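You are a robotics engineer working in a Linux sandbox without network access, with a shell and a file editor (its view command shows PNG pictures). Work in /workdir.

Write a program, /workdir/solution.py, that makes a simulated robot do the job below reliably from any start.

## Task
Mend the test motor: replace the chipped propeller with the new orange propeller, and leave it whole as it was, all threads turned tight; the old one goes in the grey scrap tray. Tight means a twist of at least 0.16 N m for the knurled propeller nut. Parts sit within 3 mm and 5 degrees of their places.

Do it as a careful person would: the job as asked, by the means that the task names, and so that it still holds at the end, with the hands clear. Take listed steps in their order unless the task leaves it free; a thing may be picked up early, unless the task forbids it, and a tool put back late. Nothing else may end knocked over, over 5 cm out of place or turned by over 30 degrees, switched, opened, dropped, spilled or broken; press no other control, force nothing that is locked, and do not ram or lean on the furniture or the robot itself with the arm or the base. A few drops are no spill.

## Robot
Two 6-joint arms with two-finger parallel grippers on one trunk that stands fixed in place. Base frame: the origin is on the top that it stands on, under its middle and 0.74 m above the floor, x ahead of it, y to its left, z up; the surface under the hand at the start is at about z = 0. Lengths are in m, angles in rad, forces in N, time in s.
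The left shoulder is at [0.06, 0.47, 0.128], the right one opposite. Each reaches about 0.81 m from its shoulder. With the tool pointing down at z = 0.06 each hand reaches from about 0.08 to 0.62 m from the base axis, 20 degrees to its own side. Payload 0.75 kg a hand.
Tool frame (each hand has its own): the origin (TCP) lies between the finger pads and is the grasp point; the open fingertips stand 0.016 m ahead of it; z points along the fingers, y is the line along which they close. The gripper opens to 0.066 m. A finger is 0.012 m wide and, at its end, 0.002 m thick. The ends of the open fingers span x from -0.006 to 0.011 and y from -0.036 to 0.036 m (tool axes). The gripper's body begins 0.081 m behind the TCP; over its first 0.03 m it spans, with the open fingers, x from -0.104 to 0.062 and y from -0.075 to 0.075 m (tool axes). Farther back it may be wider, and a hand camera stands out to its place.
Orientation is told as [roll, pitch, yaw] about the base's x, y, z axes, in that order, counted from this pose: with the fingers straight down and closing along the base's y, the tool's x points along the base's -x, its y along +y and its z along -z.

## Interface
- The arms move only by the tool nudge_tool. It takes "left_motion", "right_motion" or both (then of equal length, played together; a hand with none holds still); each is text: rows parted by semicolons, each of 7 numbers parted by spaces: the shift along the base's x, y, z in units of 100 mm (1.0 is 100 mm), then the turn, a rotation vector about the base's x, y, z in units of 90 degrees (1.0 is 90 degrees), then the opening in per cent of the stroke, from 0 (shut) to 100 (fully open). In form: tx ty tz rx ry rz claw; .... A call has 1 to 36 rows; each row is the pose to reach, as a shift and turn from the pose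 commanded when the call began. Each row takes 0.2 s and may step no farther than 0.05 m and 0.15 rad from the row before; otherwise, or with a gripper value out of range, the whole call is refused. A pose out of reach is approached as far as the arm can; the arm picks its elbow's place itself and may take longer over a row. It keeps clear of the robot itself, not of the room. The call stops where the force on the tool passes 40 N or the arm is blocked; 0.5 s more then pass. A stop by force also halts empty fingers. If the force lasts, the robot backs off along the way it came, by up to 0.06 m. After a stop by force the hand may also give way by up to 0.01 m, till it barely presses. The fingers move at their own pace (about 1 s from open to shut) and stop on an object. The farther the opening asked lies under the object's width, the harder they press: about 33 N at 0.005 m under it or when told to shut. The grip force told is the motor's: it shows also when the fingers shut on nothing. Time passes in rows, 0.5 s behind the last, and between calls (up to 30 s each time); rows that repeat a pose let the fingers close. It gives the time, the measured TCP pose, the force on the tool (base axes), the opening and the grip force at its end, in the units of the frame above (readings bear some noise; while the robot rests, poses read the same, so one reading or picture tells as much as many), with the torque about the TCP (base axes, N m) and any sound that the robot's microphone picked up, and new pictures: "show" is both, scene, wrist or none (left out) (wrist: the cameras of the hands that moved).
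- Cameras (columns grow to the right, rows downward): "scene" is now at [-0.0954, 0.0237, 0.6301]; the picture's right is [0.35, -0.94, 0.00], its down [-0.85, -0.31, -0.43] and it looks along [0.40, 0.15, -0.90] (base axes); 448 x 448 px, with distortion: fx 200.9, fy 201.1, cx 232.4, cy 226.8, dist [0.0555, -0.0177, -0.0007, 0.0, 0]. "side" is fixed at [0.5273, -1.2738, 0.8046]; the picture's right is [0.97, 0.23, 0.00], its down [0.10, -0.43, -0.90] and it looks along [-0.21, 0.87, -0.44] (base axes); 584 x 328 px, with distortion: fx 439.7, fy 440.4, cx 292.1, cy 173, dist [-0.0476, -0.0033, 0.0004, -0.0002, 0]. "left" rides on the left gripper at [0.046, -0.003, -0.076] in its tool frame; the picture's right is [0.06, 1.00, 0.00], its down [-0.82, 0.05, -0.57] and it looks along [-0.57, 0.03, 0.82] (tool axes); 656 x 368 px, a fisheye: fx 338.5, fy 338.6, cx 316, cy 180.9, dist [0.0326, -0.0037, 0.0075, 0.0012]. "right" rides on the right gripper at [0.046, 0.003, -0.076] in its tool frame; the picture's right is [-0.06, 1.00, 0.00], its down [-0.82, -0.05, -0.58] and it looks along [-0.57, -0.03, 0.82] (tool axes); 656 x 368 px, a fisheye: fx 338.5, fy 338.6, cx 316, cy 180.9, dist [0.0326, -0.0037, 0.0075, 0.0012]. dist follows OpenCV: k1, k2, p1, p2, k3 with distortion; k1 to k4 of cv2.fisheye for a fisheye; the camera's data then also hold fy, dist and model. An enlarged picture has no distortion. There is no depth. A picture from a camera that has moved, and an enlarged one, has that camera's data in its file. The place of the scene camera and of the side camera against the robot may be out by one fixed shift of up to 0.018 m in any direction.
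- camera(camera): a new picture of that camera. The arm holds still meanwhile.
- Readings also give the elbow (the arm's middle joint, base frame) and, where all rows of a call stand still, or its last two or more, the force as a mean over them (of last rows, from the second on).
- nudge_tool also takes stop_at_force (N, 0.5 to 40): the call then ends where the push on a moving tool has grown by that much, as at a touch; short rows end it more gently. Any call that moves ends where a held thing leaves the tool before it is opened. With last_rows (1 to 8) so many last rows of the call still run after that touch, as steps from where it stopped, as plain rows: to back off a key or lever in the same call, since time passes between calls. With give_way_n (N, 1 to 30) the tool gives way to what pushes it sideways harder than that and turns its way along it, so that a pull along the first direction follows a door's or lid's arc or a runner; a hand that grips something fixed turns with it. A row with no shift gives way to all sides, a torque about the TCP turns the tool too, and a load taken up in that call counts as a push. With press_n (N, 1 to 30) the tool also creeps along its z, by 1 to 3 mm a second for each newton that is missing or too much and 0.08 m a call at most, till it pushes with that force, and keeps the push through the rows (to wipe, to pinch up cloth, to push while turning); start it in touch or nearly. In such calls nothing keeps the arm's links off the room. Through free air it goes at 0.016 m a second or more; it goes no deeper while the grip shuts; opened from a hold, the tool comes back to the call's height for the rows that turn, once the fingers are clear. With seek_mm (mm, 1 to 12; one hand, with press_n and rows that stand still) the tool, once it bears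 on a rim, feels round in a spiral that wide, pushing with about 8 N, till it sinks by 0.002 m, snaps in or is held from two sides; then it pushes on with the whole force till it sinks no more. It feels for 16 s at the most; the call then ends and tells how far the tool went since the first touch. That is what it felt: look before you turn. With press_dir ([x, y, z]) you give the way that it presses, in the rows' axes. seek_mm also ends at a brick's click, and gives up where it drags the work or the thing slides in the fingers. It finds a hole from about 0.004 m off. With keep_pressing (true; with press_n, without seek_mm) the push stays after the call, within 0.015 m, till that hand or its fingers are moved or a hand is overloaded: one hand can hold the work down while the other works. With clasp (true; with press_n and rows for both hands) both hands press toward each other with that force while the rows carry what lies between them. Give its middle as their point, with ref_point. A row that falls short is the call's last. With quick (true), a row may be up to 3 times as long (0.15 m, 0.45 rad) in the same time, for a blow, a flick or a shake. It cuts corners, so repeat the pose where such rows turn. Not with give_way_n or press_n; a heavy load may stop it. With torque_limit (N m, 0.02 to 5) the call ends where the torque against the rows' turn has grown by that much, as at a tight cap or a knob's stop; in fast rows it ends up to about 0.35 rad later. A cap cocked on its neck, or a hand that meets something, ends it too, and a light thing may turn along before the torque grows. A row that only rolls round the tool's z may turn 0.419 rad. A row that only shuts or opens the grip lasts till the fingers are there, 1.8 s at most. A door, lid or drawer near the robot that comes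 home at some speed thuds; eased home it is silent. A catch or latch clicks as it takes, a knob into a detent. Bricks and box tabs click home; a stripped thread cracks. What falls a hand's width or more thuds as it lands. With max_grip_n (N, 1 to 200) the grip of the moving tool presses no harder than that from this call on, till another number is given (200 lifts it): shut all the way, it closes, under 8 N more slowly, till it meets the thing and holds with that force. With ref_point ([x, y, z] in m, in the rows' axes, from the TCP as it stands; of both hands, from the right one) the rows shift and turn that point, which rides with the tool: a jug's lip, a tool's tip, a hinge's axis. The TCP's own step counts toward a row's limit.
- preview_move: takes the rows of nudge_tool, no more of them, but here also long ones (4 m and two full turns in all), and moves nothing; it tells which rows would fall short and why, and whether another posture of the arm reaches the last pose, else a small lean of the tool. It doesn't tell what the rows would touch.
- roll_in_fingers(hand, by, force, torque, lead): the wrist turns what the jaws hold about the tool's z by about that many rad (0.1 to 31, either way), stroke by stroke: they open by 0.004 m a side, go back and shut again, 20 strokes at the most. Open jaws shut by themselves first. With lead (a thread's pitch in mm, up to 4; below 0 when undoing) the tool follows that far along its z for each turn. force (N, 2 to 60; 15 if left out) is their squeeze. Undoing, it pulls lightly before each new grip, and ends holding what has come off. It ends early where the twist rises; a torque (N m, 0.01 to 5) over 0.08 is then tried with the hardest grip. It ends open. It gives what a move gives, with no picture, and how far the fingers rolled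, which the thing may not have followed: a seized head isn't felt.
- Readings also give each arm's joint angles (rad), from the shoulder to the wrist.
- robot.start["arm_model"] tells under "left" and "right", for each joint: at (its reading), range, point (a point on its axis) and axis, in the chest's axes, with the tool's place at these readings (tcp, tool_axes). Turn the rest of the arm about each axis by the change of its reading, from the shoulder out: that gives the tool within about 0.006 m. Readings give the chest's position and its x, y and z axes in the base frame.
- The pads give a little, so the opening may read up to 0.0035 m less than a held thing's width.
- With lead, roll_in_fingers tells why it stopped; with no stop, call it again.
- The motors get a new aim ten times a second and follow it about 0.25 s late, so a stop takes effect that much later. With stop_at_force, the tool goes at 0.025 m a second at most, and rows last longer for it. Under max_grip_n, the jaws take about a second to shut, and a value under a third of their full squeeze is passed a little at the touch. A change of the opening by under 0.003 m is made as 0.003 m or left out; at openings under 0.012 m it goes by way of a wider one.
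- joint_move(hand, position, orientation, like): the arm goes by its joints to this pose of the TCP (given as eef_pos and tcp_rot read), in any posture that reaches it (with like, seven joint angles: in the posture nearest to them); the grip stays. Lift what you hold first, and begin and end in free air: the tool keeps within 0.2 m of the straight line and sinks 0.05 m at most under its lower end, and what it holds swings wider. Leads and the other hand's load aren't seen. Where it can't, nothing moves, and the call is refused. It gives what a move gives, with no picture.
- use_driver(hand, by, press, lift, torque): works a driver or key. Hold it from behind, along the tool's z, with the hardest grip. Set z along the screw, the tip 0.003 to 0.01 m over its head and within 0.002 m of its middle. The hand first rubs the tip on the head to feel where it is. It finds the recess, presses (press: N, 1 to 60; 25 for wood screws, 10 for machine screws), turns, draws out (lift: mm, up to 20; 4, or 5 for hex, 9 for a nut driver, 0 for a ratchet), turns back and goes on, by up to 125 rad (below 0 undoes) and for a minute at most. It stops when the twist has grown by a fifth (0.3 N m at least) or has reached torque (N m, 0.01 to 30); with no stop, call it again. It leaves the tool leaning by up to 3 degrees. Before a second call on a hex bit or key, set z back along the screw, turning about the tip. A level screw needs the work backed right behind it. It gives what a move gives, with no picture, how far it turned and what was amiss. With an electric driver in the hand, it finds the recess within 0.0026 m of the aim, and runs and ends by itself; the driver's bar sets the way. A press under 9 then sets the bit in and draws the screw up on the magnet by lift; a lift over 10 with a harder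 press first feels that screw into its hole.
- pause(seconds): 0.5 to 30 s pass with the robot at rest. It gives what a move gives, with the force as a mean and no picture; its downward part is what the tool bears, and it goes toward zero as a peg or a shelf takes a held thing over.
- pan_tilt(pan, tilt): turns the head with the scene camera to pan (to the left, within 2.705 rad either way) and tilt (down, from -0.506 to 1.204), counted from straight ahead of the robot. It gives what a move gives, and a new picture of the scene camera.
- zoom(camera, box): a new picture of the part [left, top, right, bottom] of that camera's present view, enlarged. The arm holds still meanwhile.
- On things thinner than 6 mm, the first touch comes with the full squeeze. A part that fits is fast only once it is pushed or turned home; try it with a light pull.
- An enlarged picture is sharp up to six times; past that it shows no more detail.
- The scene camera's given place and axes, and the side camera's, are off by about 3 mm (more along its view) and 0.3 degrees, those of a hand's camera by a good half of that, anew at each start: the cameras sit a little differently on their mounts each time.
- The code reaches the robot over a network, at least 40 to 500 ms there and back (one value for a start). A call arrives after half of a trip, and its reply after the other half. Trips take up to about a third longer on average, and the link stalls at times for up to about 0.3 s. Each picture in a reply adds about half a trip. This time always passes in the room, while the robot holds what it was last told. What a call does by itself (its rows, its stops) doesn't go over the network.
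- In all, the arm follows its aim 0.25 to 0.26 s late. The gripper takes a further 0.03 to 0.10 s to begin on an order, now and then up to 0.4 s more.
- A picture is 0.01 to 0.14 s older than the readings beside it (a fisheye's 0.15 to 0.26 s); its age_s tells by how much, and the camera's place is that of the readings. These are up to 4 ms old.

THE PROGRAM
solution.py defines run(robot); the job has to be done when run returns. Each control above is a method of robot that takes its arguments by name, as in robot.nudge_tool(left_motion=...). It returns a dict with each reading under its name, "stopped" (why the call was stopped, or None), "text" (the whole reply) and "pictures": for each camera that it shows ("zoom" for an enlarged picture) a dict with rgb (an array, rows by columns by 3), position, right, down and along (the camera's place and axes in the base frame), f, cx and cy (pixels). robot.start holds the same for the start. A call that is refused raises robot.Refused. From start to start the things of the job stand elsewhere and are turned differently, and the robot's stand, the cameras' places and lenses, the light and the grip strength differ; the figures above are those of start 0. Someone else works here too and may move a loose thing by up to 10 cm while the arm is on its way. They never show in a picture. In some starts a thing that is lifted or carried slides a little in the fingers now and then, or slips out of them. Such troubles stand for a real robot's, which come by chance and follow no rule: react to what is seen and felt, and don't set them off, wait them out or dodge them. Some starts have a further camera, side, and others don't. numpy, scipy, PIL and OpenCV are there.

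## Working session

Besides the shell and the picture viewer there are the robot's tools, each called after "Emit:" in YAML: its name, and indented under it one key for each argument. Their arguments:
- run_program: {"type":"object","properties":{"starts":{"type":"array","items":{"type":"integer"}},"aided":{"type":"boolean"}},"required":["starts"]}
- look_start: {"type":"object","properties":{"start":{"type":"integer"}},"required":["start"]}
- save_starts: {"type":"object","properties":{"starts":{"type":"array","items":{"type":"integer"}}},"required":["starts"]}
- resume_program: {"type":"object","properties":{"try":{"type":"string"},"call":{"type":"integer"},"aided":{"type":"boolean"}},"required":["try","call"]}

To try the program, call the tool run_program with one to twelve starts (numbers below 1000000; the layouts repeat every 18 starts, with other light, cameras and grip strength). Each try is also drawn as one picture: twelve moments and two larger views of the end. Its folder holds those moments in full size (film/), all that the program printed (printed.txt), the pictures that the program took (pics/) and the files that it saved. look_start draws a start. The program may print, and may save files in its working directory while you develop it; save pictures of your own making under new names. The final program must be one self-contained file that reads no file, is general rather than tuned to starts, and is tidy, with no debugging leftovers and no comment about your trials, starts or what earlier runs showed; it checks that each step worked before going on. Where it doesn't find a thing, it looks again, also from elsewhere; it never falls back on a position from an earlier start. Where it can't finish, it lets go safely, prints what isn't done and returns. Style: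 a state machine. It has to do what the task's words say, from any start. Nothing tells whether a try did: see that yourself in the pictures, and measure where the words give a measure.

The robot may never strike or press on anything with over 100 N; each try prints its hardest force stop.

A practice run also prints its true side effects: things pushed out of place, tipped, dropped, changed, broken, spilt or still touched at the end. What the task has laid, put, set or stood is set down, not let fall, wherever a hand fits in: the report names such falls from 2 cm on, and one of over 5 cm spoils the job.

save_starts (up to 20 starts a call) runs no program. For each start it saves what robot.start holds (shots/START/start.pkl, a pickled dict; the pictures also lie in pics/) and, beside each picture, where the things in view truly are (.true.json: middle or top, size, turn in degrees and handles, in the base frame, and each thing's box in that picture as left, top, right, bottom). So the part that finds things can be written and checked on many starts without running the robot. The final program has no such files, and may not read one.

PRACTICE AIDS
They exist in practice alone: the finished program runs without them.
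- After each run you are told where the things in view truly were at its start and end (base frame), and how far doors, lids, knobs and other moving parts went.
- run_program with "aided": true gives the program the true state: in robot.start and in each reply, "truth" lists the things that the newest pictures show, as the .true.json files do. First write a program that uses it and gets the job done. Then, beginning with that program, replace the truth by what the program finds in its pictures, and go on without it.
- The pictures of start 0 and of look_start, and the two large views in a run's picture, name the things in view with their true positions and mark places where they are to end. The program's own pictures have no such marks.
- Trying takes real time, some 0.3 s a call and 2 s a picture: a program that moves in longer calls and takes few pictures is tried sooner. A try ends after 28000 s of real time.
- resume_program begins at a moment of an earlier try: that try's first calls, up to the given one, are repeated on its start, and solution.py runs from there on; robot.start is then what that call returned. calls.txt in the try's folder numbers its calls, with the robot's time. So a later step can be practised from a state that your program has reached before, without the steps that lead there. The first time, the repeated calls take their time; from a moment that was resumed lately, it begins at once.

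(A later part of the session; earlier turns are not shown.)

```bash
cd /workdir/dev; cat build.sh; wc -l sol/*.py; cat sol/p7_job.py
```

```text
#!/bin/bash
# build.sh final | dev | RUN STATE
cd /workdir/dev
if [ "$1" = final ]; then cat sol/p*.py > ../solution.py; exit; fi
cat sol/p*.py dbg.py > ../solution.py
if [ "$1" != dev ]; then
  sed -i "s#^RESUME = None#RESUME = '/workdir/runs/$1/state$2.pkl'#" ../solution.py
  T=$(grep "^== $2 t=" ../runs/$1/log.txt | sed 's/.* t=\([0-9.]*\).*/\1/')
  grep " $T s" ../runs/$1/calls.txt | tail -3
fi
python3 -m py_compile ../solution.py
if [ -n "$FAULT" ]; then python3 - <<'P'
import os
s=open('/workdir/solution.py').read()
open('/workdir/solution.py','w').write(s.replace('FAULT = None','FAULT = '+repr(open(os.environ['FAULT']).read())))
P
fi
   91 sol/p0_head.py
   93 sol/p1_view.py
  113 sol/p2_grid.py
   72 sol/p3_edges.py
  264 sol/p4_find.py
  272 sol/p5_arm.py
  110 sol/p6_eyes.py
  980 sol/p7_job.py
 1995 total
# ---------------------------------------------------------------- the job

REST = np.array([0.26, 0.42, 0.30])
OTHER_REST = np.array([0.28, -0.42, 0.28])
PINCH = np.array([0.003, 0.0, 0.0174])   # the fingertips' middle, in the tool's axes
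TRAVEL_HEIGHT, HOVER_HEIGHT = 0.185, 0.15
SHORT = 0.03                             # from this far short of a part, the fingers do not hide it
STROKE_END = 2.85
TURNING_HEIGHT = 0.115                   # of the TCP while it turns the nut, the fingertips clear of the blades
TURNING_STRETCH = 0.594                  # a longer reach for it, so that the hand leans less
NUT_RUN = 0.008                          # how far the nut rises till it is off the thread
THREAD_PITCH = 0.00125
TIGHT, TIGHT_AIM = 0.17, 0.19            # N m
BLADES_TRUE = math.radians(3)
MOST_SKEW = 0.45                         # of the fingers against square to the blades
FULL_GRIP = 200
LEANS = (0.0, -0.2, 0.2, -0.4, 0.4, -0.6, 0.6)
TIP_BACK, TIP_FORTH = -0.66, 0.87        # how far the hand can pitch with its fingertips on the table
WALL_BEYOND_MAT = 0.205                  # the room's side wall stands no nearer to the mat's left edge
PATIENCE = 10                            # how often one step is begun at the most

ORANGE = 0.005, (0, 0), (0.85, 9)        # the radius at which a tint is read, its least and its most
BRASS = 0.007, (0.55, 0), (9, 0.62)
STEEL = 0.007, (0.72, 0.62), (1.15, 9)
PLATE_BOX = PLATE_HALF, PLATE_HALF, 0, PLATE_TOP
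MOTOR_BOXES = [(0.021, 0.021, 0, 0.078), (0.014, 0.014, 0, SHAFT_TIP)]
FEET_BOX, LOCK_BOX = (0.033, 0.006, 0, 0.029), (0.023, 0.007, 0, 0.064)
BLADES_BOX, UNDER_BLADES = (0.116, 0.013, 0.076, 0.09), (0.095, 0.038, -1, 1)
TRUNK_BOX = 0.07, 0.07, 0, 0.7


@cache
def hand_points(width):
    """Points on and between the fingers, open for a part that wide, and on the gripper's body; in tool axes."""
    backs, sides = np.arange(0, 0.1, 0.01), (-1, 0, 1)
    fingers = [[i * (0.005 + 0.2 * back), j * (width / 2 + 0.011 + k * min(0.002 + 0.5 * back, 0.042)), -back]
               for back in backs for i in sides for j in (-1, 1) for k in (0, 0.5, 1)]
    between = [[0, y, -back] for back in backs[:2] for y in np.linspace(-1, 1, 21) * (width / 2 + 0.009)]
    way_out = [[i * width / 2, 0, -back] for back in backs[4:] for i in sides]
    body = [[x, y, z] for x in np.linspace(-0.104, 0.07, 9) for y in np.linspace(-0.075, 0.075, 8)
            for z in (-0.08, -0.11)]
    wrist = [[0.045 * i, 0.045 * j, -HAND_LENGTH - 0.02] for i in sides for j in sides]
    return PINCH + np.array(fingers + between + way_out), np.array(body + wrist)


def standing_off(place, axes):
    """The tool's place from which its fingers point at a place on the table."""
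    return place + axes[:, 2] * (HOVER_HEIGHT - place[2]) / axes[2, 2]


def pinching(underside, axes):
    """The tool's place at which the fingertips hold a part, their corners just clear of what it lies on."""
    return underside + max(0.0027, 0.001 + 0.006 * abs(axes[2, 0])) * UP - axes @ PINCH


@dataclass(eq=False)
class Part:
    name: str
    height: float
    width: float
    seat: float              # height of its underside on the motor
    rings: tuple             # radii of the edges on its top
    tint: tuple
    squeeze: float           # the grip's force while it is carried
    place: np.ndarray = None  # on the floor under its middle, while it lies about
    yaw: float = 0.0
    tilt: float = 0.0        # of its axis toward its yaw, where it leans or stands on its rim
    balked: tuple = ()       # yaws from which it could not be seen or reached
    upside_down: bool = False

    @property
    def has_blades(self):
        return "propeller" in self.name

    @property
    def is_ring(self):
        return bool(self.rings) and not self.has_blades

    @property
    def shape(self):
        return self.rings[0], self.width / 2 - 0.0003, self.height

    @property
    def tallness(self):
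        return 2 * middle_height(self.shape, self.tilt) if self.tilt else self.height

    @property
    def grip_widths(self):
        """Between which openings the fingers hold it."""
        return (self.height - 0.004, self.width + 0.004) if self.tilt else (self.width - 0.004, self.width + 0.002)

    @property
    def box(self):
        return 0.116 if self.has_blades else self.width / 2, self.width / 2, 0, self.tallness

    def find(self, view, guess, span, slack=0.0, cell=0.00025):
        """The middle of its top near a guess, and how well it fits."""
        if not self.rings:
            return find_spinner(view, guess, span, slack)
        return find_ring(view, self.rings, guess, span, slack, cell)

    def recognise(self, view, guess, span, slack):
        """How well it fits near a guess, in shape and colour."""
        top, score = self.find(view, guess, span, slack)
        return score * self.tint_fit(view, top)

    def tint_fit(self, view, point):
        if not self.tint:
            return 1.0
        radius, least, most = self.tint
        tint = tint_round(view, point, radius)
        return 1.0 if np.all((least < tint) & (tint < most)) else 0.65

    def lie(self, view, guess, span, slack=0.0, cell=0.00025, enough=0.72):
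        """The part as it seems to lie near a place on the floor, and how well that fits."""
        top, score = self.find(view, guess + self.height * UP, span, slack, cell)
        seen = replace(self, place=top - self.height * UP, tilt=0.0)
        if score < enough and self.is_ring:
            place, yaw, tilt, fit = find_tipped(view, self.shape, guess, span, slack, cell)
            fit *= self.tint_fit(view, place + middle_height(self.shape, tilt) * UP)
            if fit > score and tilt > 0.3:
                seen, score = replace(self, place=place, yaw=yaw, tilt=tilt), 1.1 * fit
        is_hub = self.is_ring and blade_direction(view, seen.place + self.height / 2 * UP)[1] > 0.7
        return seen, 0.0 if is_hub else score


class State(Enum):
    SURVEY = auto()
    UNSCREW = auto()
    TAKE_OFF = auto()
    SET_ASIDE = auto()
    SCRAP = auto()
    PICK_UP = auto()
    LAY_FLAT = auto()
    TURN_OVER = auto()
    PUT_ON = auto()
    SCREW_ON = auto()
    SNAP_ON = auto()
    SEARCH = auto()
    INSPECT = auto()
    DONE = auto()


class Job:
    """The state machine.  Each state's method notes what it achieved; the next state follows from that."""

    def __init__(self, robot):
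        self.robot, self.arm = robot, Arm(robot, "left")
        self.eyes = Eyes(robot, self.arm)
        self.old = Part("chipped propeller", 0.012, 0.025, 0.077, (0.0074, 0.0111), ORANGE, 20)
        self.new = Part("new propeller", 0.012, 0.025, 0.077, (0.0074, 0.0111), ORANGE, 20)
        self.washer = Part("washer", 0.008, 0.023, 0.089, (0.0043, 0.0105), STEEL, 20)
        self.nut = Part("nut", 0.014, 0.026, 0.097, (0.0043, 0.012), BRASS, FULL_GRIP)
        self.spinner = Part("spinner", 0.048, 0.039, 0.091, (), (), 15)
        self.on_motor = [self.old, self.washer, self.nut, self.spinner]
        self.wanted = [self.new, self.washer, self.nut, self.spinner]
        self.nut_state, self.nut_rise, self.turns_undone = "tight", 0.0, 0.0
        self.stand = self.home = self.blade_yaw = self.lock_sides = self.stance = self.plan = self.tray = None
        self.held = self.hold = self.hold_pitch = self.hold_skew = self.lost = None
        self.surveyed = self.scrapped = self.snapped = self.inspected = False
        self.awkward = self.crooked = self.dropped = self.tip_missed = False
        self.visits = Counter()
        self.troubles = Trouble, robot.Refused, ValueError, cv2.error

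    # ---- the machine

    def next_step(self):
        if not self.surveyed:
            return State.SURVEY, None
        if self.lost:
            return State.SEARCH, self.lost
        hemmed = [part for part in self.lying_about(self.held)
                  if self.under_blades(part.place, self.blade_yaw) or self.on_plate(part.place) and not self.on_motor]
        stripping = hemmed or self.crooked or any(part is self.old or part.upside_down for part in self.on_motor)
        if self.held is self.old:
            return State.SCRAP, self.old
        if self.held and self.held.tilt:
            return State.LAY_FLAT, self.held
        if self.held and self.held.upside_down:
            return State.TURN_OVER, self.held
        if self.held:
            due = not stripping and not self.awkward and self.held is self.wanted[len(self.on_motor)]
            return (State.PUT_ON if due else State.SET_ASIDE), self.held
        if stripping and self.on_motor:
            top = self.on_motor[-1]
            return (State.UNSCREW if top is self.nut and self.nut_state != "free" else State.TAKE_OFF), top
        if hemmed:
            return State.PICK_UP, hemmed[0]
        if not self.scrapped:
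            return State.PICK_UP, self.old
        if self.nut in self.on_motor and self.nut_state != "tight":
            return State.SCREW_ON, self.nut
        if self.on_motor != self.wanted:
            return State.PICK_UP, self.wanted[len(self.on_motor)]
        if not self.snapped:
            return State.SNAP_ON, self.spinner
        return (State.DONE if self.inspected else State.INSPECT), None

    def work(self):
        while True:
            state, part = self.next_step()
            if state is State.DONE:
                print("The motor is mended.")
                return
            self.visits[state, part] += 1
            if self.visits[state, part] > PATIENCE:
                return self.give_up()
            try:
                getattr(self, state.name.lower())(part)
            except self.troubles as trouble:
                print(f"{state.name}{f' ({part.name})' if part else ''}: {trouble}")
                self.recover()

    def recover(self):
        """Get clear after a trouble, and note whether what was held is still there."""
        arm = self.arm
        for _ in range(2):
            try:
                arm.come_to_rest()
                if self.held and not self.holds(self.held):
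                    self.lost, self.held, self.dropped = self.held, None, True
                    self.lost.place, self.lost.tilt = at(arm.place + arm.axes @ self.hold, 0), 0.0
                    arm.least_width = -1.0
                if not self.held and arm.opening == 0:
                    if arm.width < 0.003:
                        self.rise()
                    arm.grip(max(arm.width + 0.012, 0.04))
                self.rise()
                return
            except self.troubles as trouble:
                print(f"While getting clear: {trouble}")

    def give_up(self):
        try:
            if self.held:
                self.set_aside(self.held)
            self.rest()
        except self.troubles as trouble:
            print(f"While getting clear: {trouble}")
        undone = [f"the {part.name} is not on the motor" for part in self.wanted if part not in self.on_motor]
        undone += ["the chipped propeller is not in the tray"] * (not self.scrapped)
        undone += ["the propeller is not straight"] * self.crooked
        undone += ["the nut is not tight"] * (self.nut_state != "tight")
        undone += ["the spinner has not snapped home"] * (not self.snapped)
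        print("Not done: " + "; ".join(undone or ["the last check failed"]) + ".")

    # ---- getting about

    def rise(self, height=TRAVEL_HEIGHT):
        arm = self.arm
        if arm.place[2] < height - 0.01:
            place = at(arm.place, height)
            arm.go(place, arm.reaching(place, yaw_of(arm.axes), pitch_of(arm.axes)), pace=0.015)

    def travel(self, place, yaw, pitch=0.0, about=None):
        """Up, across and down to a pose."""
        arm = self.arm
        self.rise()
        over = at(place, max(place[2], TRAVEL_HEIGHT))
        arm.go(over, arm.reaching(over, yaw, pitch, about))
        if place[2] < TRAVEL_HEIGHT:
            arm.go(place, arm.reaching(place, yaw, pitch, about))

    def hover(self, part, yaw, pitch, short=0.0):
        """Stand off from a part that lies about, the fingers pointing at it or somewhat short of it."""
        arm, place = self.arm, standing_off(part.place, tool_axes(yaw, pitch)) - short * heading(yaw)
        if apart(arm.place, place) < 0.06 and abs(nearest(yaw_of(arm.axes) - yaw)) < 0.25 and arm.place[2] > 0.13:
            return arm.go(place, arm.reaching(place, yaw, pitch))
        self.travel(place, yaw, pitch)

    def back_away(self):
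        """Draw the hand back along its fingers, and up."""
        arm = self.arm
        place = arm.place - 0.1 * arm.axes[:, 2]
        if arm.can_take(place, arm.axes):
            arm.go(place, arm.axes, pace=0.015)
        self.rise()

    def rest(self):
        self.travel(REST + at(self.arm.place_error, 0), 0.0)

    def mat_in_view(self, place, yaw):
        """The share of free mat in what the hand's camera would show from over a place."""
        ahead, aside = np.meshgrid(np.linspace(-0.02, 0.2, 12), np.linspace(-0.14, 0.14, 15))
        points = at(place, 0) + ahead[..., None] * heading(yaw) + aside[..., None] * heading(yaw + math.pi / 2)
        cells = (points[..., 1::-1] - [self.plan.y[0, 0], self.plan.x[0, 0]]) / self.plan.cell
        return float(np.mean(sample(self.plan.room, cells) > 0))

    def lying_about(self, but):
        return [part for part in (self.old, *self.wanted) if part.place is not None and part is not but]

    def obstacles(self, part):
        """The place, yaw and size of boxes round all that is in the way to a part."""
        middle, along = at(self.tray[0], 0), self.tray[1]
        rims = [(middle + TRAY_HALVES[k % 2] * heading(along + k * math.pi / 2), along + k * math.pi / 2,
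                 (0.002, TRAY_HALVES[1 - k % 2], 0, TRAY_RIM)) for k in range(4)]
        boxes = MOTOR_BOXES + [PLATE_BOX] * (not self.on_plate(part.place))
        motor = [(self.stand, self.blade_yaw, box) for box in boxes]
        motor += [(self.stand, self.blade_yaw + turn, FEET_BOX) for turn in (-math.pi / 4, math.pi / 4)]
        motor += [(self.stand + 0.04 * heading(side), side, LOCK_BOX) for side in self.lock_sides]
< truncated lines 328-705 >
...    arm, (yaw, pitch) = self.arm, self.stance
        self.open_for(part)
        self.over_motor(0.165 if part is self.spinner else 0.15, yaw, pitch)
        blades, _ = blade_direction(self.eyes.look(), at(self.stand, BLADE_HEIGHT))
        skew = nearest(yaw - blades, 0, math.pi)
        if part.has_blades and abs(skew) > MOST_SKEW + 0.1:
            yaw += math.copysign(MOST_SKEW, skew) - skew
            self.over_motor(0.15, yaw, pitch)
            self.eyes.look()
        self.see_shaft()
        top = self.top_on_motor(part)
        self.grasp(part, top, tool_axes(yaw, pitch), blades)
        self.on_motor.remove(part)
        self.crooked, self.snapped, arm.heard = self.crooked and not part.has_blades, False, ""
        axes = tool_axes(yaw, self.hold_pitch)
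        if not arm.slide(self.tool_for(at(self.stand, SHAFT_TIP + 0.006), axes), axes, step=0.006):
            arm.slide(self.tool_for(top - UP * part.height, axes), axes)
            self.release()
            self.on_motor.append(part)
            if part is self.nut:
                self.nut_state = "loose"
            raise Trouble("it does not come off")

    def set_aside(self, part):
        part.place, part.yaw = self.free_spot(part)
        self.lay_down(part)

    def pick_up(self, part):
        part = self.crowding(part) or part
        way = self.sight(part)
        if way is None:
            self.lost = part
            raise Trouble("it is not where it was")
        self.lift(part, *way)

    def lay_flat(self, part):
        spot, yaw = self.tipping_spot(part)
        yaw += math.pi * (self.hold_pitch < 0)
        self.travel(at(spot, 0.06), yaw, self.hold_pitch)
        self.eyes.look()
        self.tip_down(part, spot, yaw, self.hold_pitch)
        self.back_away()

    def turn_over(self, part):
        """Tip a ring onto its rim, take it anew from above, and tip it on to its other face."""
        spot, yaw = self.tipping_spot(part)
        part.place, radius = spot, part.width / 2
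        self.lay_down(part)
        self.hover(part, yaw + math.pi, TIP_BACK)
        self.eyes.look()
        self.lift(part, yaw + math.pi, TIP_BACK)
        self.travel(at(spot, 0.06), yaw, TIP_FORTH)
        self.tip_down(part, spot, yaw, TIP_FORTH)
        self.swing(at(spot, radius + 0.004), yaw, 0.0)
        self.eyes.look()
        part.yaw, part.tilt, part.upside_down = yaw, math.pi / 2, False
        self.grasp_tipped(part, at(spot, radius), tool_axes(yaw))
        self.tip_down(part, spot, yaw, TIP_FORTH)
        self.back_away()

    def put_on(self, part):
        arm, (yaw, pitch) = self.arm, self.stance
        aside = heading(nearest(yaw + math.pi / 2, bearing(arm.shoulder - self.stand), math.pi))
        self.over_motor(TRAVEL_HEIGHT, yaw, self.hold_pitch, 0.015 * heading(yaw) + 0.045 * aside)
        self.check_hold()
        self.see_shaft()
        if not any(self.thread(part, attempt) for attempt in range(3)):
            self.awkward = True
            raise Trouble("it does not go onto the shaft")
        self.release()
        part.place, self.lost = self.stand, part
        if not self.mount(part):
            raise Trouble("it does not show on the shaft")

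    def thread(self, part, attempt):
        """Lower the held part over the shaft to its seat; gives whether it got there, else draws it off again."""
        arm, yaw = self.arm, self.stance[0]
        seat = part.seat + (NUT_RUN if part is self.nut else 0.001 if part is self.spinner else 0)
        self.over_motor(self.tool_for(UP * (SHAFT_TIP + 0.01), arm.axes)[2], yaw, self.hold_pitch)
        if not self.check_hold():
            return False
        if part.has_blades:
            yaw = nearest(self.blade_yaw + self.hold_skew, yaw, math.pi)
        axes = tool_axes(yaw, self.hold_pitch)
        aim = self.stand + 0.0006 * math.sqrt(attempt) * heading(2.4 * attempt + self.visits[State.PUT_ON, part])
        arm.settle(self.tool_for(at(aim, SHAFT_TIP + 0.004), axes), axes, within=0.0004, height=0.002)
        if arm.slide(self.tool_for(at(aim, SHAFT_TIP - 0.005), axes), axes, step=0.0025):
            arm.slide(self.tool_for(at(aim, seat), axes), axes, step=0.004)
        if arm.place[2] < self.tool_for(at(aim, seat + 0.004), axes)[2]:
            return True
        arm.slide(self.tool_for(at(aim, SHAFT_TIP + 0.008), axes), axes, step=0.006)
        return False

    def snap_on(self, spinner):
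        """Press the spinner home with the fingertips on its dome."""
        arm, axes = self.arm, tool_axes(*self.stance)
        if "snap" not in arm.heard:
            self.over_motor(0.165, *self.stance)
            self.see_shaft()
            arm.grip(0.016, FULL_GRIP)
            place = self.top_on_motor(spinner) - 0.002 * UP - axes @ PINCH
            arm.settle(at(place, arm.place[2]), axes, within=0.0008, height=0.004)
            arm.slide(place - 0.003 * UP, axes)
            arm.press(34, until="snap")
            self.open_for(spinner)
            self.rise()
        self.snapped = "snap" in arm.heard
        if not self.snapped:
            raise Trouble("it does not snap home")

    def straddle_nut(self, roll):
        """Set the open fingers round the nut, and note how high it stands.

        A stroke draws the stand toward the fingers' turning axis, so that is set a little toward where it first stood.
        """
        arm, nut = self.arm, self.nut
        yaw = roll + bearing(self.stand - arm.place_error - arm.shoulder)
        if arm.place[2] > 0.135 or abs(arm.joints[ROLL] - roll) > 0.3:
            self.open_for(nut)
            self.over_motor(0.15, yaw, 0.0)
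            self.eyes.look()
            self.see_shaft()
            place = at(self.stand, TURNING_HEIGHT + 0.002)
            if not arm.slide(place, arm.reaching(place, yaw, limit=TURNING_STRETCH), step=0.008):
                raise Trouble("the fingers met something")
        self.eyes.look()
        heights = nut.seat + nut.height + np.arange(-0.001, NUT_RUN + 0.002, 0.0005)
        height, score = ring_on_shaft(self.see_shaft(0.003), nut.rings, self.stand, heights)
        if score > 0.5:
            self.nut_rise = float(np.clip(height - nut.seat - nut.height, 0, NUT_RUN))
        self.home = self.stand if self.home is None else self.home
        place = at(self.stand + np.clip(0.7 * (self.home - self.stand), -0.001, 0.001), TURNING_HEIGHT)
        arm.settle(place, arm.reaching(place, yaw, limit=TURNING_STRETCH), within=0.0008, height=0.0015, tries=14)

    def grip_nut(self, force):
        self.arm.grip(0, force)
        if not self.holds(self.nut) or apart(self.arm.place, self.stand) > 0.004:
            raise Trouble("the fingers missed the nut")
        self.nut_state = "loose"

    def let_go_of_nut(self):
        if not self.holds(self.nut):
            raise Trouble("the fingers have slipped off the nut")
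        self.arm.grip(self.nut.width + 0.01)

    def stroke(self, start, force, **options):
        """Turn the nut through the wrist's range and swing the open fingers back; gives whether it was stopped."""
        arm = self.arm
        self.grip_nut(force)
        stopped = arm.roll(-start, **options)
        rise = (arm.joints[ROLL] - start) / (2 * math.pi) * THREAD_PITCH
        self.nut_rise = float(np.clip(self.nut_rise + rise, 0, NUT_RUN))
        self.let_go_of_nut()
        arm.roll(start)
        return stopped

    def unscrew(self, nut):
        for _ in range(14):
            self.straddle_nut(-STROKE_END)
            risen = self.nut_rise > NUT_RUN - 0.0015
            if self.stroke(-STROKE_END, FULL_GRIP if self.nut_rise < 0.0015 else 15):
                raise Trouble("the turn was stopped")
            self.turns_undone += STROKE_END / math.pi
            if risen and self.turns_undone > NUT_RUN / THREAD_PITCH + 0.5:
                self.nut_state = "free"
                return
        raise Trouble("the nut does not rise")

    def screw_on(self, nut):
        self.turns_undone = 0.0
        for _ in range(14):
            self.straddle_nut(STROKE_END)
            if self.nut_state == "free" and self.nut_rise < 0.002:
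                nut.upside_down = True
                raise Trouble("it has not caught the thread")
            stopped = self.stroke(STROKE_END, 15, pace=0.2 if self.nut_rise < 0.0025 else 0.41, torque_limit=0.09)
            if stopped and self.nut_rise < 0.002 and self.tighten():
                self.nut_state = "tight"
                self.over_motor(0.165, *self.stance)
                return self.see_blades(self.eyes.look())
        raise Trouble("the nut does not come tight")

    def tighten(self):
        """Turn the seated nut in small steps till it takes the twist; gives whether it did."""
        arm, idle, twists = self.arm, [], []
        self.straddle_nut(STROKE_END)
        for _ in range(4):
            arm.roll(arm.aim[ROLL] - 0.05)
            idle.append(arm.twist)
        self.grip_nut(FULL_GRIP)
        for _ in range(24):
            arm.roll(arm.aim[ROLL] - 0.05)
            twists.append(arm.twist - np.mean(idle[1:]))
            if len(twists) > 1 and min(twists[-2:]) > TIGHT_AIM:
                break
        self.let_go_of_nut()
        return np.mean(sorted(twists)[-2:]) > TIGHT

    def scrap(self, part):
        arm, eyes = self.arm, self.eyes
        self.rise()
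        before = eyes.overview(self.tray[0], 0.26)
        self.see_tray(before, self.tray[0], 0.12)
        middle, along = self.tray
        yaw = nearest(along, 0, math.pi) + self.hold_skew
        spot = middle + 0.004 * heading(nearest(along + math.pi / 2, bearing(middle - arm.shoulder), math.pi))
        self.travel(at(spot, 0.1), yaw, self.hold_pitch, along)
        self.check_hold()
        yaw = nearest(along, 0, math.pi) + self.hold_skew
        axes = arm.reaching(at(spot, 0.065), yaw, self.hold_pitch, along)
        arm.settle(self.tool_for(at(spot, 0.04), axes), axes, within=0.003, height=0.005)
        eyes.look()
        near_end = middle + 0.11 * heading(nearest(along, bearing(before.place - middle), math.pi))
        if likeness(before, eyes.overview(middle, 0.26), near_end, 0.045) < 0.5:
            raise Trouble("the tray has moved")
        lean = np.linalg.norm(turn_of(axes @ tool_axes(yaw, self.hold_pitch).T))
        arm.slide(self.tool_for(at(spot, TRAY_FLOOR + 0.001 + 0.012 * lean), axes), axes, step=0.006)
        self.release(0.008)
        part.place, part.yaw, self.lost = self.on_floor(spot), along, part
        arm.go(arm.place - 0.04 * axes[:, 2], axes, pace=0.01)
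        top, score = part.find(eyes.look(), part.place + part.height * UP, 0.022, cell=0.0004)
        self.rise()
        if score < 0.6 or not self.in_tray(top):
            raise Trouble("it does not show in the tray")
        part.place, self.lost, self.scrapped = self.on_floor(top), None, True

    def lookouts(self, near, start):
        """Pictures of a place and its surroundings, then of what the motor hides; each with its middle."""
        for middle in [near] + [near + 0.22 * heading(turn) for turn in start + np.arange(6) * math.pi / 3]:
            self.rest()
            yield self.eyes.overview(middle, 0.15), middle
        for middle in (near, self.stand)[:1 + (apart(near, self.stand) > 0.08)]:
            for yaw in start + np.arange(3) * 2 * math.pi / 3:
                place = at(np.clip(middle[:2], [0.3, -1], self.eyes.mat[1] + [-0.05, 0.02]), 0.22) - 0.04 * heading(yaw)
                if abs(self.arm.roll_for(place, yaw)) < STROKE_END:
                    self.travel(place, yaw)
                    yield self.eyes.look(), middle

    def likely_places(self, part, view, middle):
        """Where a picture seems to show a part, the likeliest first."""
        found, hubs = [], [other.place for other in self.lying_about(part) if other.has_blades]
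        for step in np.mgrid[-2:3, -2:3].reshape(2, -1).T:
            guess = self.on_floor(middle + at(0.055 * step, 0))
            if view.shows(view.project(guess)):
                seen, score = part.lie(view, guess, 0.04, cell=0.0007)
                score *= 1.0 if seen.tilt else part.tint_fit(view, seen.place + part.height * UP)
                if score > 0.6 and all(apart(seen.place, hub) > 0.02 for hub in hubs):
                    found.append((score, *self.on_floor(seen.place)))
        return [np.array(entry[1:]) for entry in sorted(found, reverse=True)]

    def take_stock(self, but):
        """Bring up to date where the things are that a falling part may have knocked."""
        self.rest()
        self.see_tray(self.eyes.overview(self.tray[0], 0.26), self.tray[0], 0.12)
        for part in self.lying_about(but):
            view = self.eyes.overview(part.place, 0.15)
            seen, score = part.lie(view, part.place, 0.04, cell=0.0007)
            if score > 0.7:
                part.place = self.on_floor(seen.place)
                part.yaw = blade_direction(view, part.place + part.height / 2 * UP)[0] if part.has_blades else seen.yaw

    def search(self, part):
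        near, tried, visit = part.place, [], self.visits[State.SEARCH, part]
        dropped, self.dropped = self.dropped, False
        if (dropped or visit > 1 or apart(near, self.stand) < 0.06) and self.mount(part):
            return
        if dropped:
            self.take_stock(part)
        for view, middle in self.lookouts(near, 0.7 * visit):
            for place in self.likely_places(part, view, middle)[:4]:
                if all(apart(place, other) > 0.006 for other in tried) and apart(place, self.stand) > 0.03:
                    tried.append(place)
                    if self.confirm(part, place):
                        self.lost, self.scrapped = None, self.in_tray(part.place) if part is self.old else self.scrapped
                        return
        part.place = near
        raise Trouble("it cannot be found")

    def confirm(self, part, place):
        """Take a closer look at a part's likely place, unless that has to wait till something is out of the way."""
        part.place = place
        if self.on_motor and any(self.under_blades(place, yaw) for yaw in (self.blade_yaw, self.on_motor[0].yaw)):
            return True
        try:
            return self.sight(part) is not None
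        except Trouble as trouble:
            print(f"While looking for the {part.name}: {trouble}")
            return self.crowding(part) is not None

    def inspect(self, _):
        self.over_motor(0.17, *self.stance)
        self.see_blades(self.see_shaft())
        self.rest()
        old = self.old
        top, score = old.find(self.eyes.overview(old.place, 0.14), old.place + old.height * UP, 0.03, cell=0.0006)
        if (score < 0.55 or not self.in_tray(top)) and self.visits[State.INSPECT, None] == 1:
            self.lost = old
            raise Trouble("the chipped propeller does not show in the tray")
        self.inspected = not self.crooked


def run(robot):
    Job(robot).work()
```

```bash
cd /workdir/dev; sed -n 325,710p sol/p7_job.py
```

```text
        """Whether the hand can stand off from a place on the table, and go down to it, with these axes."""
        arm = self.arm
        stretch = arm.stretch(standing_off(place, axes), axes)
        return FOLDED < stretch < STRETCH + 0.05 and arm.can_take(pinching(place, axes), axes)

    def approach(self, part, skew, pitch, leans=(0.0,)):
        """The yaw and pitch at a part on the table: within reach, the hand clear of everything, the mat in view."""
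        ways = []
        for yaw in part.yaw + skew + np.linspace(0, 2 * math.pi, 2 if part.has_blades else 32, endpoint=False):
            appeal = self.mat_in_view(part.place, yaw) - sum(2 * math.cos(yaw - balked) ** 2 for balked in part.balked)
            appeal -= min(abs(math.sin(2 * (yaw - part.yaw))), 0.5) + abs(math.sin(yaw - part.yaw)) if part.tilt else 0
            for lean in leans:
                cost = self.hindrance(part, tool_axes(yaw, pitch + lean)) + 0.5 * (lean != 0) + abs(lean)
                ways.append((cost - appeal, yaw, pitch + lean))
        for cost, yaw, pitch in sorted(ways):
            if cost < math.inf and self.reaches(part.place, tool_axes(yaw, pitch)):
                return yaw, pitch
        raise Trouble("the hand cannot get at that place")

    def way_to(self, part):
        """The yaw and pitch at which to pick a part up, if possible as it is to be held over the motor."""
        skew = nearest(self.stance[0] - self.blade_yaw, 0, math.pi) * part.has_blades
        return self.approach(part, skew, self.stance[1], LEANS)

    def crowding(self, part):
        """The loose part that keeps the hand from getting at this one, if there is any."""
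        def gap(other):
            return box_gap(part.place[None], other.place, other.yaw, other.box)

        near = [other for other in self.lying_about(part) if gap(other) < 0.06 and not self.in_tray(other.place)]
        if near:
            try:
                self.way_to(part)
            except Trouble:
                return min(near, key=gap)
        return None

    def choose_stance(self):
        """The yaw and pitch at which parts go on and off the motor: across the blades, in reach, the mat in view."""
        arm, high, stances = self.arm, at(self.stand, 0.15), []
        for skew in np.linspace(-MOST_SKEW, MOST_SKEW, 19):
            for yaw in (self.blade_yaw + skew, self.blade_yaw + skew + math.pi):
                pitches = [p for p in np.arange(0, -0.5, -0.01) if arm.stretch(high, tool_axes(yaw, p)) < STRETCH]
                if pitches and abs(arm.roll_for(high, yaw)) < STROKE_END:
                    stances.append((self.mat_in_view(high, yaw) + 3 * pitches[0] - 0.5 * abs(skew), yaw, pitches[0]))
        if not stances:
            raise Trouble("the motor is out of reach")
        self.stance = max(stances)[1:]

    def free_spot(self, part):
        """A place on the mat, and a yaw, at which a part can be set down and picked up again."""
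        plan, room = self.plan, self.plan.room
        for other in self.lying_about(part):
            for along in np.linspace(-0.11, 0.11, 9) if other.has_blades else [0]:
                room = np.minimum(room, plan.distance(other.place + along * heading(other.yaw)) - 0.02)
        from_stand, from_shoulder = plan.distance(self.stand), plan.distance(self.arm.shoulder + self.arm.place_error)
        shortfalls = (0.055 - room, 0.16 - from_stand, 0.28 - from_shoulder, from_shoulder - 0.5,
                      plan.x - self.eyes.mat[1, 0] + 0.07)
        merit = -sum(np.maximum(each, 0) for each in shortfalls) - 0.03 * from_stand + 0.03 * np.minimum(room, 0.08)
        reach = np.linspace(0, 0.11 * part.has_blades, 12)
        spots = [(*plan.best(merit - mean_over(room < 0.02, plan.cell, blade_points(yaw, reach))), yaw)
                 for yaw in np.arange(0, math.pi, 0.4)]
        return max(spots, key=lambda spot: spot[1])[::2]

    def tipping_spot(self, part):
        """A place on the mat, and a yaw, at which the hand has room to tip a part over."""
        def turns(yaw):
            return tool_axes(yaw, TIP_FORTH), tool_axes(yaw + math.pi, TIP_BACK), tool_axes(yaw)

        plan, ways, part.place = self.plan, [], None
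        free = (plan.room > 0.02) & (plan.distance(self.arm.shoulder) > 0.22)
        for x, y, room in np.dstack([plan.x, plan.y, plan.room])[::9, ::9][free[::9, ::9]]:
            laid = replace(part, place=at([x, y], 0))
            for yaw in np.arange(0, 2 * math.pi, math.pi / 8):
                cost = 0.0
                for axes in turns(yaw):
                    cost += 2 * self.hindrance(laid, axes) if cost < math.inf else 0
                ways.append((cost - self.mat_in_view(laid.place, yaw) - 20 * min(room, 0.05), x, y, yaw))
        for cost, *place, yaw in sorted(ways):
            if cost < math.inf and all(self.reaches(at(place, 0), axes) for axes in turns(yaw)):
                return at(place, 0), yaw
        raise Trouble("there is no room to turn it over")

    # ---- seeing the work

    def see_shaft(self, span=0.008):
        """Bring the shaft's place up to date, from its tip or from the spinner; gives the picture.

        If that fails, the stand is sought anew; if it fails again, something hides the tip and the stand's place holds.
        """
        if self.spinner in self.on_motor:
            view = self.eyes.look()
            top, score = self.spinner.find(view, self.top_on_motor(self.spinner), span)
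            found = score > 0.55
        else:
            view = self.eyes.close_up(at(self.stand, SHAFT_TIP - 0.004))
            top, score = find_ring(view, [TIP_RADIUS], at(self.stand, SHAFT_TIP), span, cell=0.00015)
            found = score > (0.6 if apart(top, self.stand) < 0.0025 else 0.78)
        if found:
            self.stand, self.tip_missed = at(top, 0), False
        elif not self.tip_missed:
            self.surveyed, self.tip_missed = False, True
            raise Trouble("the motor does not show where it was")
        return view

    def see_blades(self, view):
        """Note how the propeller on the motor is turned, and whether a new one lies as the stand has it."""
        place, yaw, share = find_plate(view, self.stand, 0.002, self.blade_yaw)
        if share > 0.3 and apart(place, self.stand) < 0.003:
            self.blade_yaw = yaw
        blades, orange = blade_direction(view, at(self.stand, BLADE_HEIGHT))
        self.on_motor[0].yaw = blades = blades if orange > 0.3 else self.blade_yaw
        self.crooked = self.new in self.on_motor and abs(nearest(blades - self.blade_yaw, 0, math.pi)) > BLADES_TRUE
        if self.crooked:
            print("The new propeller is not straight, so it has to come off again.")

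    def on_plate(self, place):
        return box_gap(at(place, 0.001)[None], self.stand, self.blade_yaw, PLATE_BOX) < 0

    def under_blades(self, place, yaw):
        return box_gap(at(place, 0)[None], self.stand, yaw, UNDER_BLADES) < 0

    def in_tray(self, place):
        return self.tray is not None and box_gap(at(place, 0)[None], *self.tray, (*TRAY_HALVES, -1, 1)) < 0

    def on_floor(self, place):
        """A place brought down onto the table, the stand's plate or the tray's floor."""
        return at(place, PLATE_TOP if self.on_plate(place) else TRAY_FLOOR * self.in_tray(place))

    def sight(self, part):
        """Hover over a part that lies about and note how it lies; gives the way to it, if it shows."""
        self.open_for(part)
        yaw, pitch = self.way_to(part)
        self.hover(part, yaw, pitch, SHORT)
        view = self.eyes.look()
        seen, score = part.lie(view, part.place, 0.025, cell=0.0004)
        if part.is_ring and 0.35 < score < 0.8:
            seen, score = part.lie(self.eyes.close_up(seen.place + part.height * UP, 0.035), seen.place, 0.008)
        if score < 0.72:
            part.balked += (yaw,) * (self.lost is part)
            return None
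        middle = view.along_ray(seen.place + seen.tallness / 2 * UP, self.on_floor(seen.place)[2] + seen.tallness / 2)
        part.place, part.tilt = middle - seen.tallness / 2 * UP, seen.tilt
        part.yaw = blade_direction(view, middle)[0] if part.has_blades else seen.yaw
        way = self.way_to(part)
        self.hover(part, *way)
        return way

    def mount(self, part):
        """Look whether a part lies on the shaft, on top of the others; if so, note it."""
        if part is self.nut:
            self.nut_state, self.nut_rise = "free", NUT_RUN
        self.open_for(part)
        self.over_motor(0.165, *self.stance)
        view = self.eyes.look()
        close = self.eyes.close_up(self.top_on_motor(part))
        fit, *fit_without = (each.recognise(close if each.rings else view, self.top_on_motor(each), 0.006, 0.002)
                             for each in [part] + self.on_motor[-1:])
        mounted = fit >= max(fit_without, default=0.6)
        if mounted:
            self.on_motor.append(part)
            part.place, part.tilt, self.lost = None, 0.0, None
        if self.on_motor:
            self.see_blades(view)
        return mounted

    def holds(self, part):
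        return part.grip_widths[0] < self.arm.width < part.grip_widths[1]

    def check_hold(self):
        """Note how the held part sits in the fingers; gives whether it sits well."""
        arm, part, view = self.arm, self.held, self.eyes.look()
        if not self.holds(part):
            raise Trouble("it is no longer in the fingers")
        guess = arm.place + arm.axes @ self.hold
        close = self.eyes.close_up(guess) if part.rings else view
        top, score = part.find(close, guess, 0.008, 0.004)
        if score < 0.45:
            return False
        if part.has_blades:
            self.hold_skew = nearest(yaw_of(arm.axes) - blade_direction(view, top - 0.006 * UP)[0], 0, math.pi)
        self.hold = arm.axes.T @ (top - arm.place)
        return not part.rings or abs(ring_tilt(close, part.rings, top, -arm.axes[:, 1])[1]) < 0.075

    def tool_for(self, underside, axes):
        """Where the tool is when the middle of the held part's underside is at a place."""
        return underside + UP * self.held.height - axes @ self.hold

    def top_on_motor(self, part):
        return at(self.stand, part.seat + part.height + self.nut_rise * (part is self.nut))

    # ---- handling

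    def open_for(self, part):
        if self.arm.width < part.width + 0.018:
            self.arm.grip(part.width + 0.022)

    def grasp(self, part, top, axes, yaw):
        """Come down round a part from just over it and close the fingers."""
        arm = self.arm
        place = pinching(top - UP * part.height, axes)
        arm.settle(at(place, arm.place[2]), axes, within=0.0012, height=0.004)
        if not arm.slide(place + 0.002 * UP, axes, step=0.008):
            if arm.place[2] - place[2] > 0.005 * bool(part.tilt):
                part.balked += (yaw_of(axes),)
                raise Trouble("the fingers met something")
            place = at(place, arm.place[2] + 0.001)
        arm.settle(place, axes, within=0.0008)
        arm.grip(0, part.squeeze)
        if not self.holds(part):
            raise Trouble(f"the fingers closed to {arm.width * 1000:.0f} mm")
        self.held, self.hold, self.hold_pitch = part, arm.axes.T @ (top - arm.place) * [1, 0, 1], pitch_of(arm.axes)
        self.hold_skew, part.place, part.balked = nearest(yaw_of(arm.axes) - yaw, 0, math.pi), None, ()
        self.awkward, arm.least_width = abs(self.hold_pitch - self.stance[1]) > 0.1, part.grip_widths[0]

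    def grasp_tipped(self, part, middle, axes):
        """Take a ring that leans or stands on its rim, and note the pitch at which it would be level."""
        self.grasp(part, middle + 0.007 * axes[:, 2] + part.height * UP, axes, part.yaw)
        level = self.hold_pitch + math.copysign(part.tilt, math.cos(yaw_of(axes) - part.yaw))
        self.hold_pitch = float(np.clip(nearest(level, (TIP_BACK + TIP_FORTH) / 2, math.pi), TIP_BACK, TIP_FORTH))

    def release(self, spread=0.016):
        if not self.holds(self.held):
            raise Trouble("it is no longer in the fingers")
        part, self.held = self.held, None
        self.arm.grip(part.width + spread)

    def lift(self, part, yaw, pitch):
        """Take up a part over which the hand hovers, after a close look at it."""
        axes = tool_axes(yaw, pitch)
        self.arm.go(part.place + UP * (part.tallness + 0.014) - axes @ PINCH, axes, pace=0.015)
        view = self.eyes.look()
        close = self.eyes.close_up(part.place + part.height * UP) if part.rings else view
        seen, score = part.lie(close, part.place, 0.008, 0.0 if self.eyes.fixed else 0.004, enough=0.65)
        if score < 0.65:
            self.lost = part
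            self.back_away()
            raise Trouble("it is not where it was")
        part.yaw, part.tilt, top = seen.yaw, seen.tilt, seen.place + part.height * UP
        if part.tilt:
            self.grasp_tipped(part, seen.place + part.tallness / 2 * UP, axes)
        else:
            if part.is_ring and self.visits[State.TURN_OVER, part] < 4:
                part.upside_down = countersink(close, top, part.rings[0]) > 9
            self.grasp(part, top, axes, part.yaw)
        self.back_away()

    def lay_down(self, part):
        """Set the held part down at the place meant for it; if that fails, the place counts as taken."""
        arm, spot = self.arm, part.place
        try:
            yaw, pitch = self.approach(part, self.hold_skew * part.has_blades, self.hold_pitch)
            axes = tool_axes(yaw, pitch)
            self.travel(self.tool_for(at(spot, 0.075), axes), yaw, pitch)
            self.eyes.look()
            arm.go(self.tool_for(at(spot, 0.025), axes), axes, pace=0.015)
            self.check_hold()
            arm.slide(self.tool_for(at(spot, 0.006), axes), axes, step=0.008)
            arm.slide(self.tool_for(at(spot, 0.0005), axes), axes)
            if arm.place[2] > self.tool_for(at(spot, 0.0065), axes)[2]:
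                raise Trouble("something is in the way")
        except Trouble:
            self.plan.room = np.minimum(self.plan.room, self.plan.distance(spot) + 0.015)
            raise
        part.place = at(arm.place + arm.axes @ self.hold, 0)
        self.release()
        self.rise()

    def swing(self, tips, yaw, pitch):
        """Bring the fingertips to a place and pitch the hand about them."""
        start = pitch_of(self.arm.axes)
        for between in np.linspace(start, pitch, 1 + round(abs(pitch - start) / 0.12)):
            axes = tool_axes(yaw, between)
            self.arm.go(tips - axes @ PINCH, axes, pace=0.015)

    def tip_down(self, part, spot, yaw, pitch):
        """Pitch the hand, lower the ring that it holds till it touches the mat, and ease the fingers off it."""
        axes, radius = tool_axes(yaw, pitch), part.width / 2
        self.swing(at(spot, radius + 0.012), yaw, pitch)
        self.arm.slide(at(spot, radius - 0.007) - axes @ PINCH, axes, step=0.002)
        self.release(0.012)
        part.place, part.tilt = spot, 0.0

    def over_motor(self, height, yaw, pitch, aside=np.zeros(3)):
        """Hover with the fingertips, or what they hold, over the shaft."""
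        arm = self.arm
        place = at(self.stand, height) + aside - tool_axes(yaw, pitch) @ (self.hold if self.held else PINCH) * [1, 1, 0]
        if apart(arm.place, place) > 0.02 or abs(arm.joints[ROLL] - arm.roll_for(place, yaw)) > 0.5:
            self.travel(at(place, max(height, TRAVEL_HEIGHT)), yaw, pitch)
        arm.settle(place, arm.reaching(place, yaw, pitch, limit=STRETCH + 0.008), within=0.003, height=0.005)

    # ---- the states

    def survey(self, _):
        """Clear the view, then find the stand and the mat."""
        arm, eyes = self.arm, self.eyes
        self.park_other_arm()
        if not self.held:
            arm.grip(FULL_GAP)
        self.rest()
        tries = (self.visits[State.SURVEY, None] - 1) % 4
        eyes.turn_head(0.33 + 0.15 * math.sin(2 * tries), 1.0 - 0.05 * tries)
        view = eyes.overview()
        stand, yaw, _ = find_plate(view, BENCH, 0.26)
        eyes.find_mat(view, stand)
        eyes.register_head(view)
        stand, yaw, share = find_plate(view, stand, 0.04)
        blades, orange = blade_direction(view, at(stand, BLADE_HEIGHT)) if self.stance is None else (self.blade_yaw, 1)
        if share < 0.3 or orange < 0.4:
            raise Trouble("the motor does not show")
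        self.stand, self.blade_yaw = at(stand, 0), nearest(yaw, blades, math.pi / 2)
        self.plan = eyes.find_mat(view, self.stand)
        arm.place_error = at(eyes.head_shift, 0)
        self.choose_stance()
        over = at(self.stand, 0.23) if self.held else at(self.stand, 0.2) - 0.03 * heading(self.stance[0])
        self.travel(over, *self.stance)
        near = eyes.look()
        place, yaw, share = find_plate(near, self.stand, 0.08)
        if not eyes.fixed or share < 0.3:
            raise Trouble("the hand's camera does not show the stand on its mat")
        eyes.correct_head(view, at(place - self.stand, 0), np.eye(3))
        self.stand, self.blade_yaw = at(place, 0), nearest(yaw, self.blade_yaw, math.pi / 2)
        self.plan, self.lock_sides = eyes.find_mat(view, self.stand), find_lock(near, self.stand, self.blade_yaw)
        self.choose_stance()
        if self.tray is None:
            self.old.yaw = self.blade_yaw
            self.see_propeller(self.new, view)
            self.see_tray(view, at([0.28, 0.0], TRAY_RIM), 0.3)
        self.surveyed, self.home = True, None

    def park_other_arm(self):
        other = Arm(self.robot, "right")
        other.come_to_rest()
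        if other.place[1] > OTHER_REST[1] + 0.07:
            shift = OTHER_REST - other.place
            if other.send([(shift * k / 16, np.zeros(3), 100) for k in range(1, 17)]):
                raise Trouble("the right arm could not get out of the way")

    def see_tray(self, view, guess, span):
        place, yaw, share = find_rectangle(view, guess, span, TRAY_HALVES, np.arange(0, math.pi, 0.04), 0.002)
        if share < 0.4:
            raise Trouble("the tray does not show")
        self.tray = place, yaw

    def see_propeller(self, part, view):
        for guess in propeller_candidates(view, at(BENCH, part.height / 2), 0.32):
            top, score = find_ring(view, part.rings, at(guess, part.height), 0.02, cell=0.0007)
            if score > 0.6:
                part.place, part.yaw = at(top, 0), blade_direction(view, at(top, part.height / 2))[0]
                return
        raise Trouble(f"the {part.name} does not show")

    def take_off(self, part):
        arm, (yaw, pitch) = self.arm, self.stance
        self.open_for(part)
        self.over_motor(0.165 if part is self.spinner else 0.15, yaw, pitch)
        blades, _ = blade_direction(self.eyes.look(), at(self.stand, BLADE_HEIGHT))
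        skew = nearest(yaw - blades, 0, math.pi)
        if part.has_blades and abs(skew) > MOST_SKEW + 0.1:
            yaw += math.copysign(MOST_SKEW, skew) - skew
            self.over_motor(0.15, yaw, pitch)
            self.eyes.look()
        self.see_shaft()
        top = self.top_on_motor(part)
        self.grasp(part, top, tool_axes(yaw, pitch), blades)
        self.on_motor.remove(part)
        self.crooked, self.snapped, arm.heard = self.crooked and not part.has_blades, False, ""
        axes = tool_axes(yaw, self.hold_pitch)
        if not arm.slide(self.tool_for(at(self.stand, SHAFT_TIP + 0.006), axes), axes, step=0.006):
            arm.slide(self.tool_for(top - UP * part.height, axes), axes)
            self.release()
            self.on_motor.append(part)
            if part is self.nut:
                self.nut_state = "loose"
            raise Trouble("it does not come off")

    def set_aside(self, part):
        part.place, part.yaw = self.free_spot(part)
        self.lay_down(part)

    def pick_up(self, part):
        part = self.crowding(part) or part
        way = self.sight(part)
        if way is None:
            self.lost = part
            raise Trouble("it is not where it was")
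```

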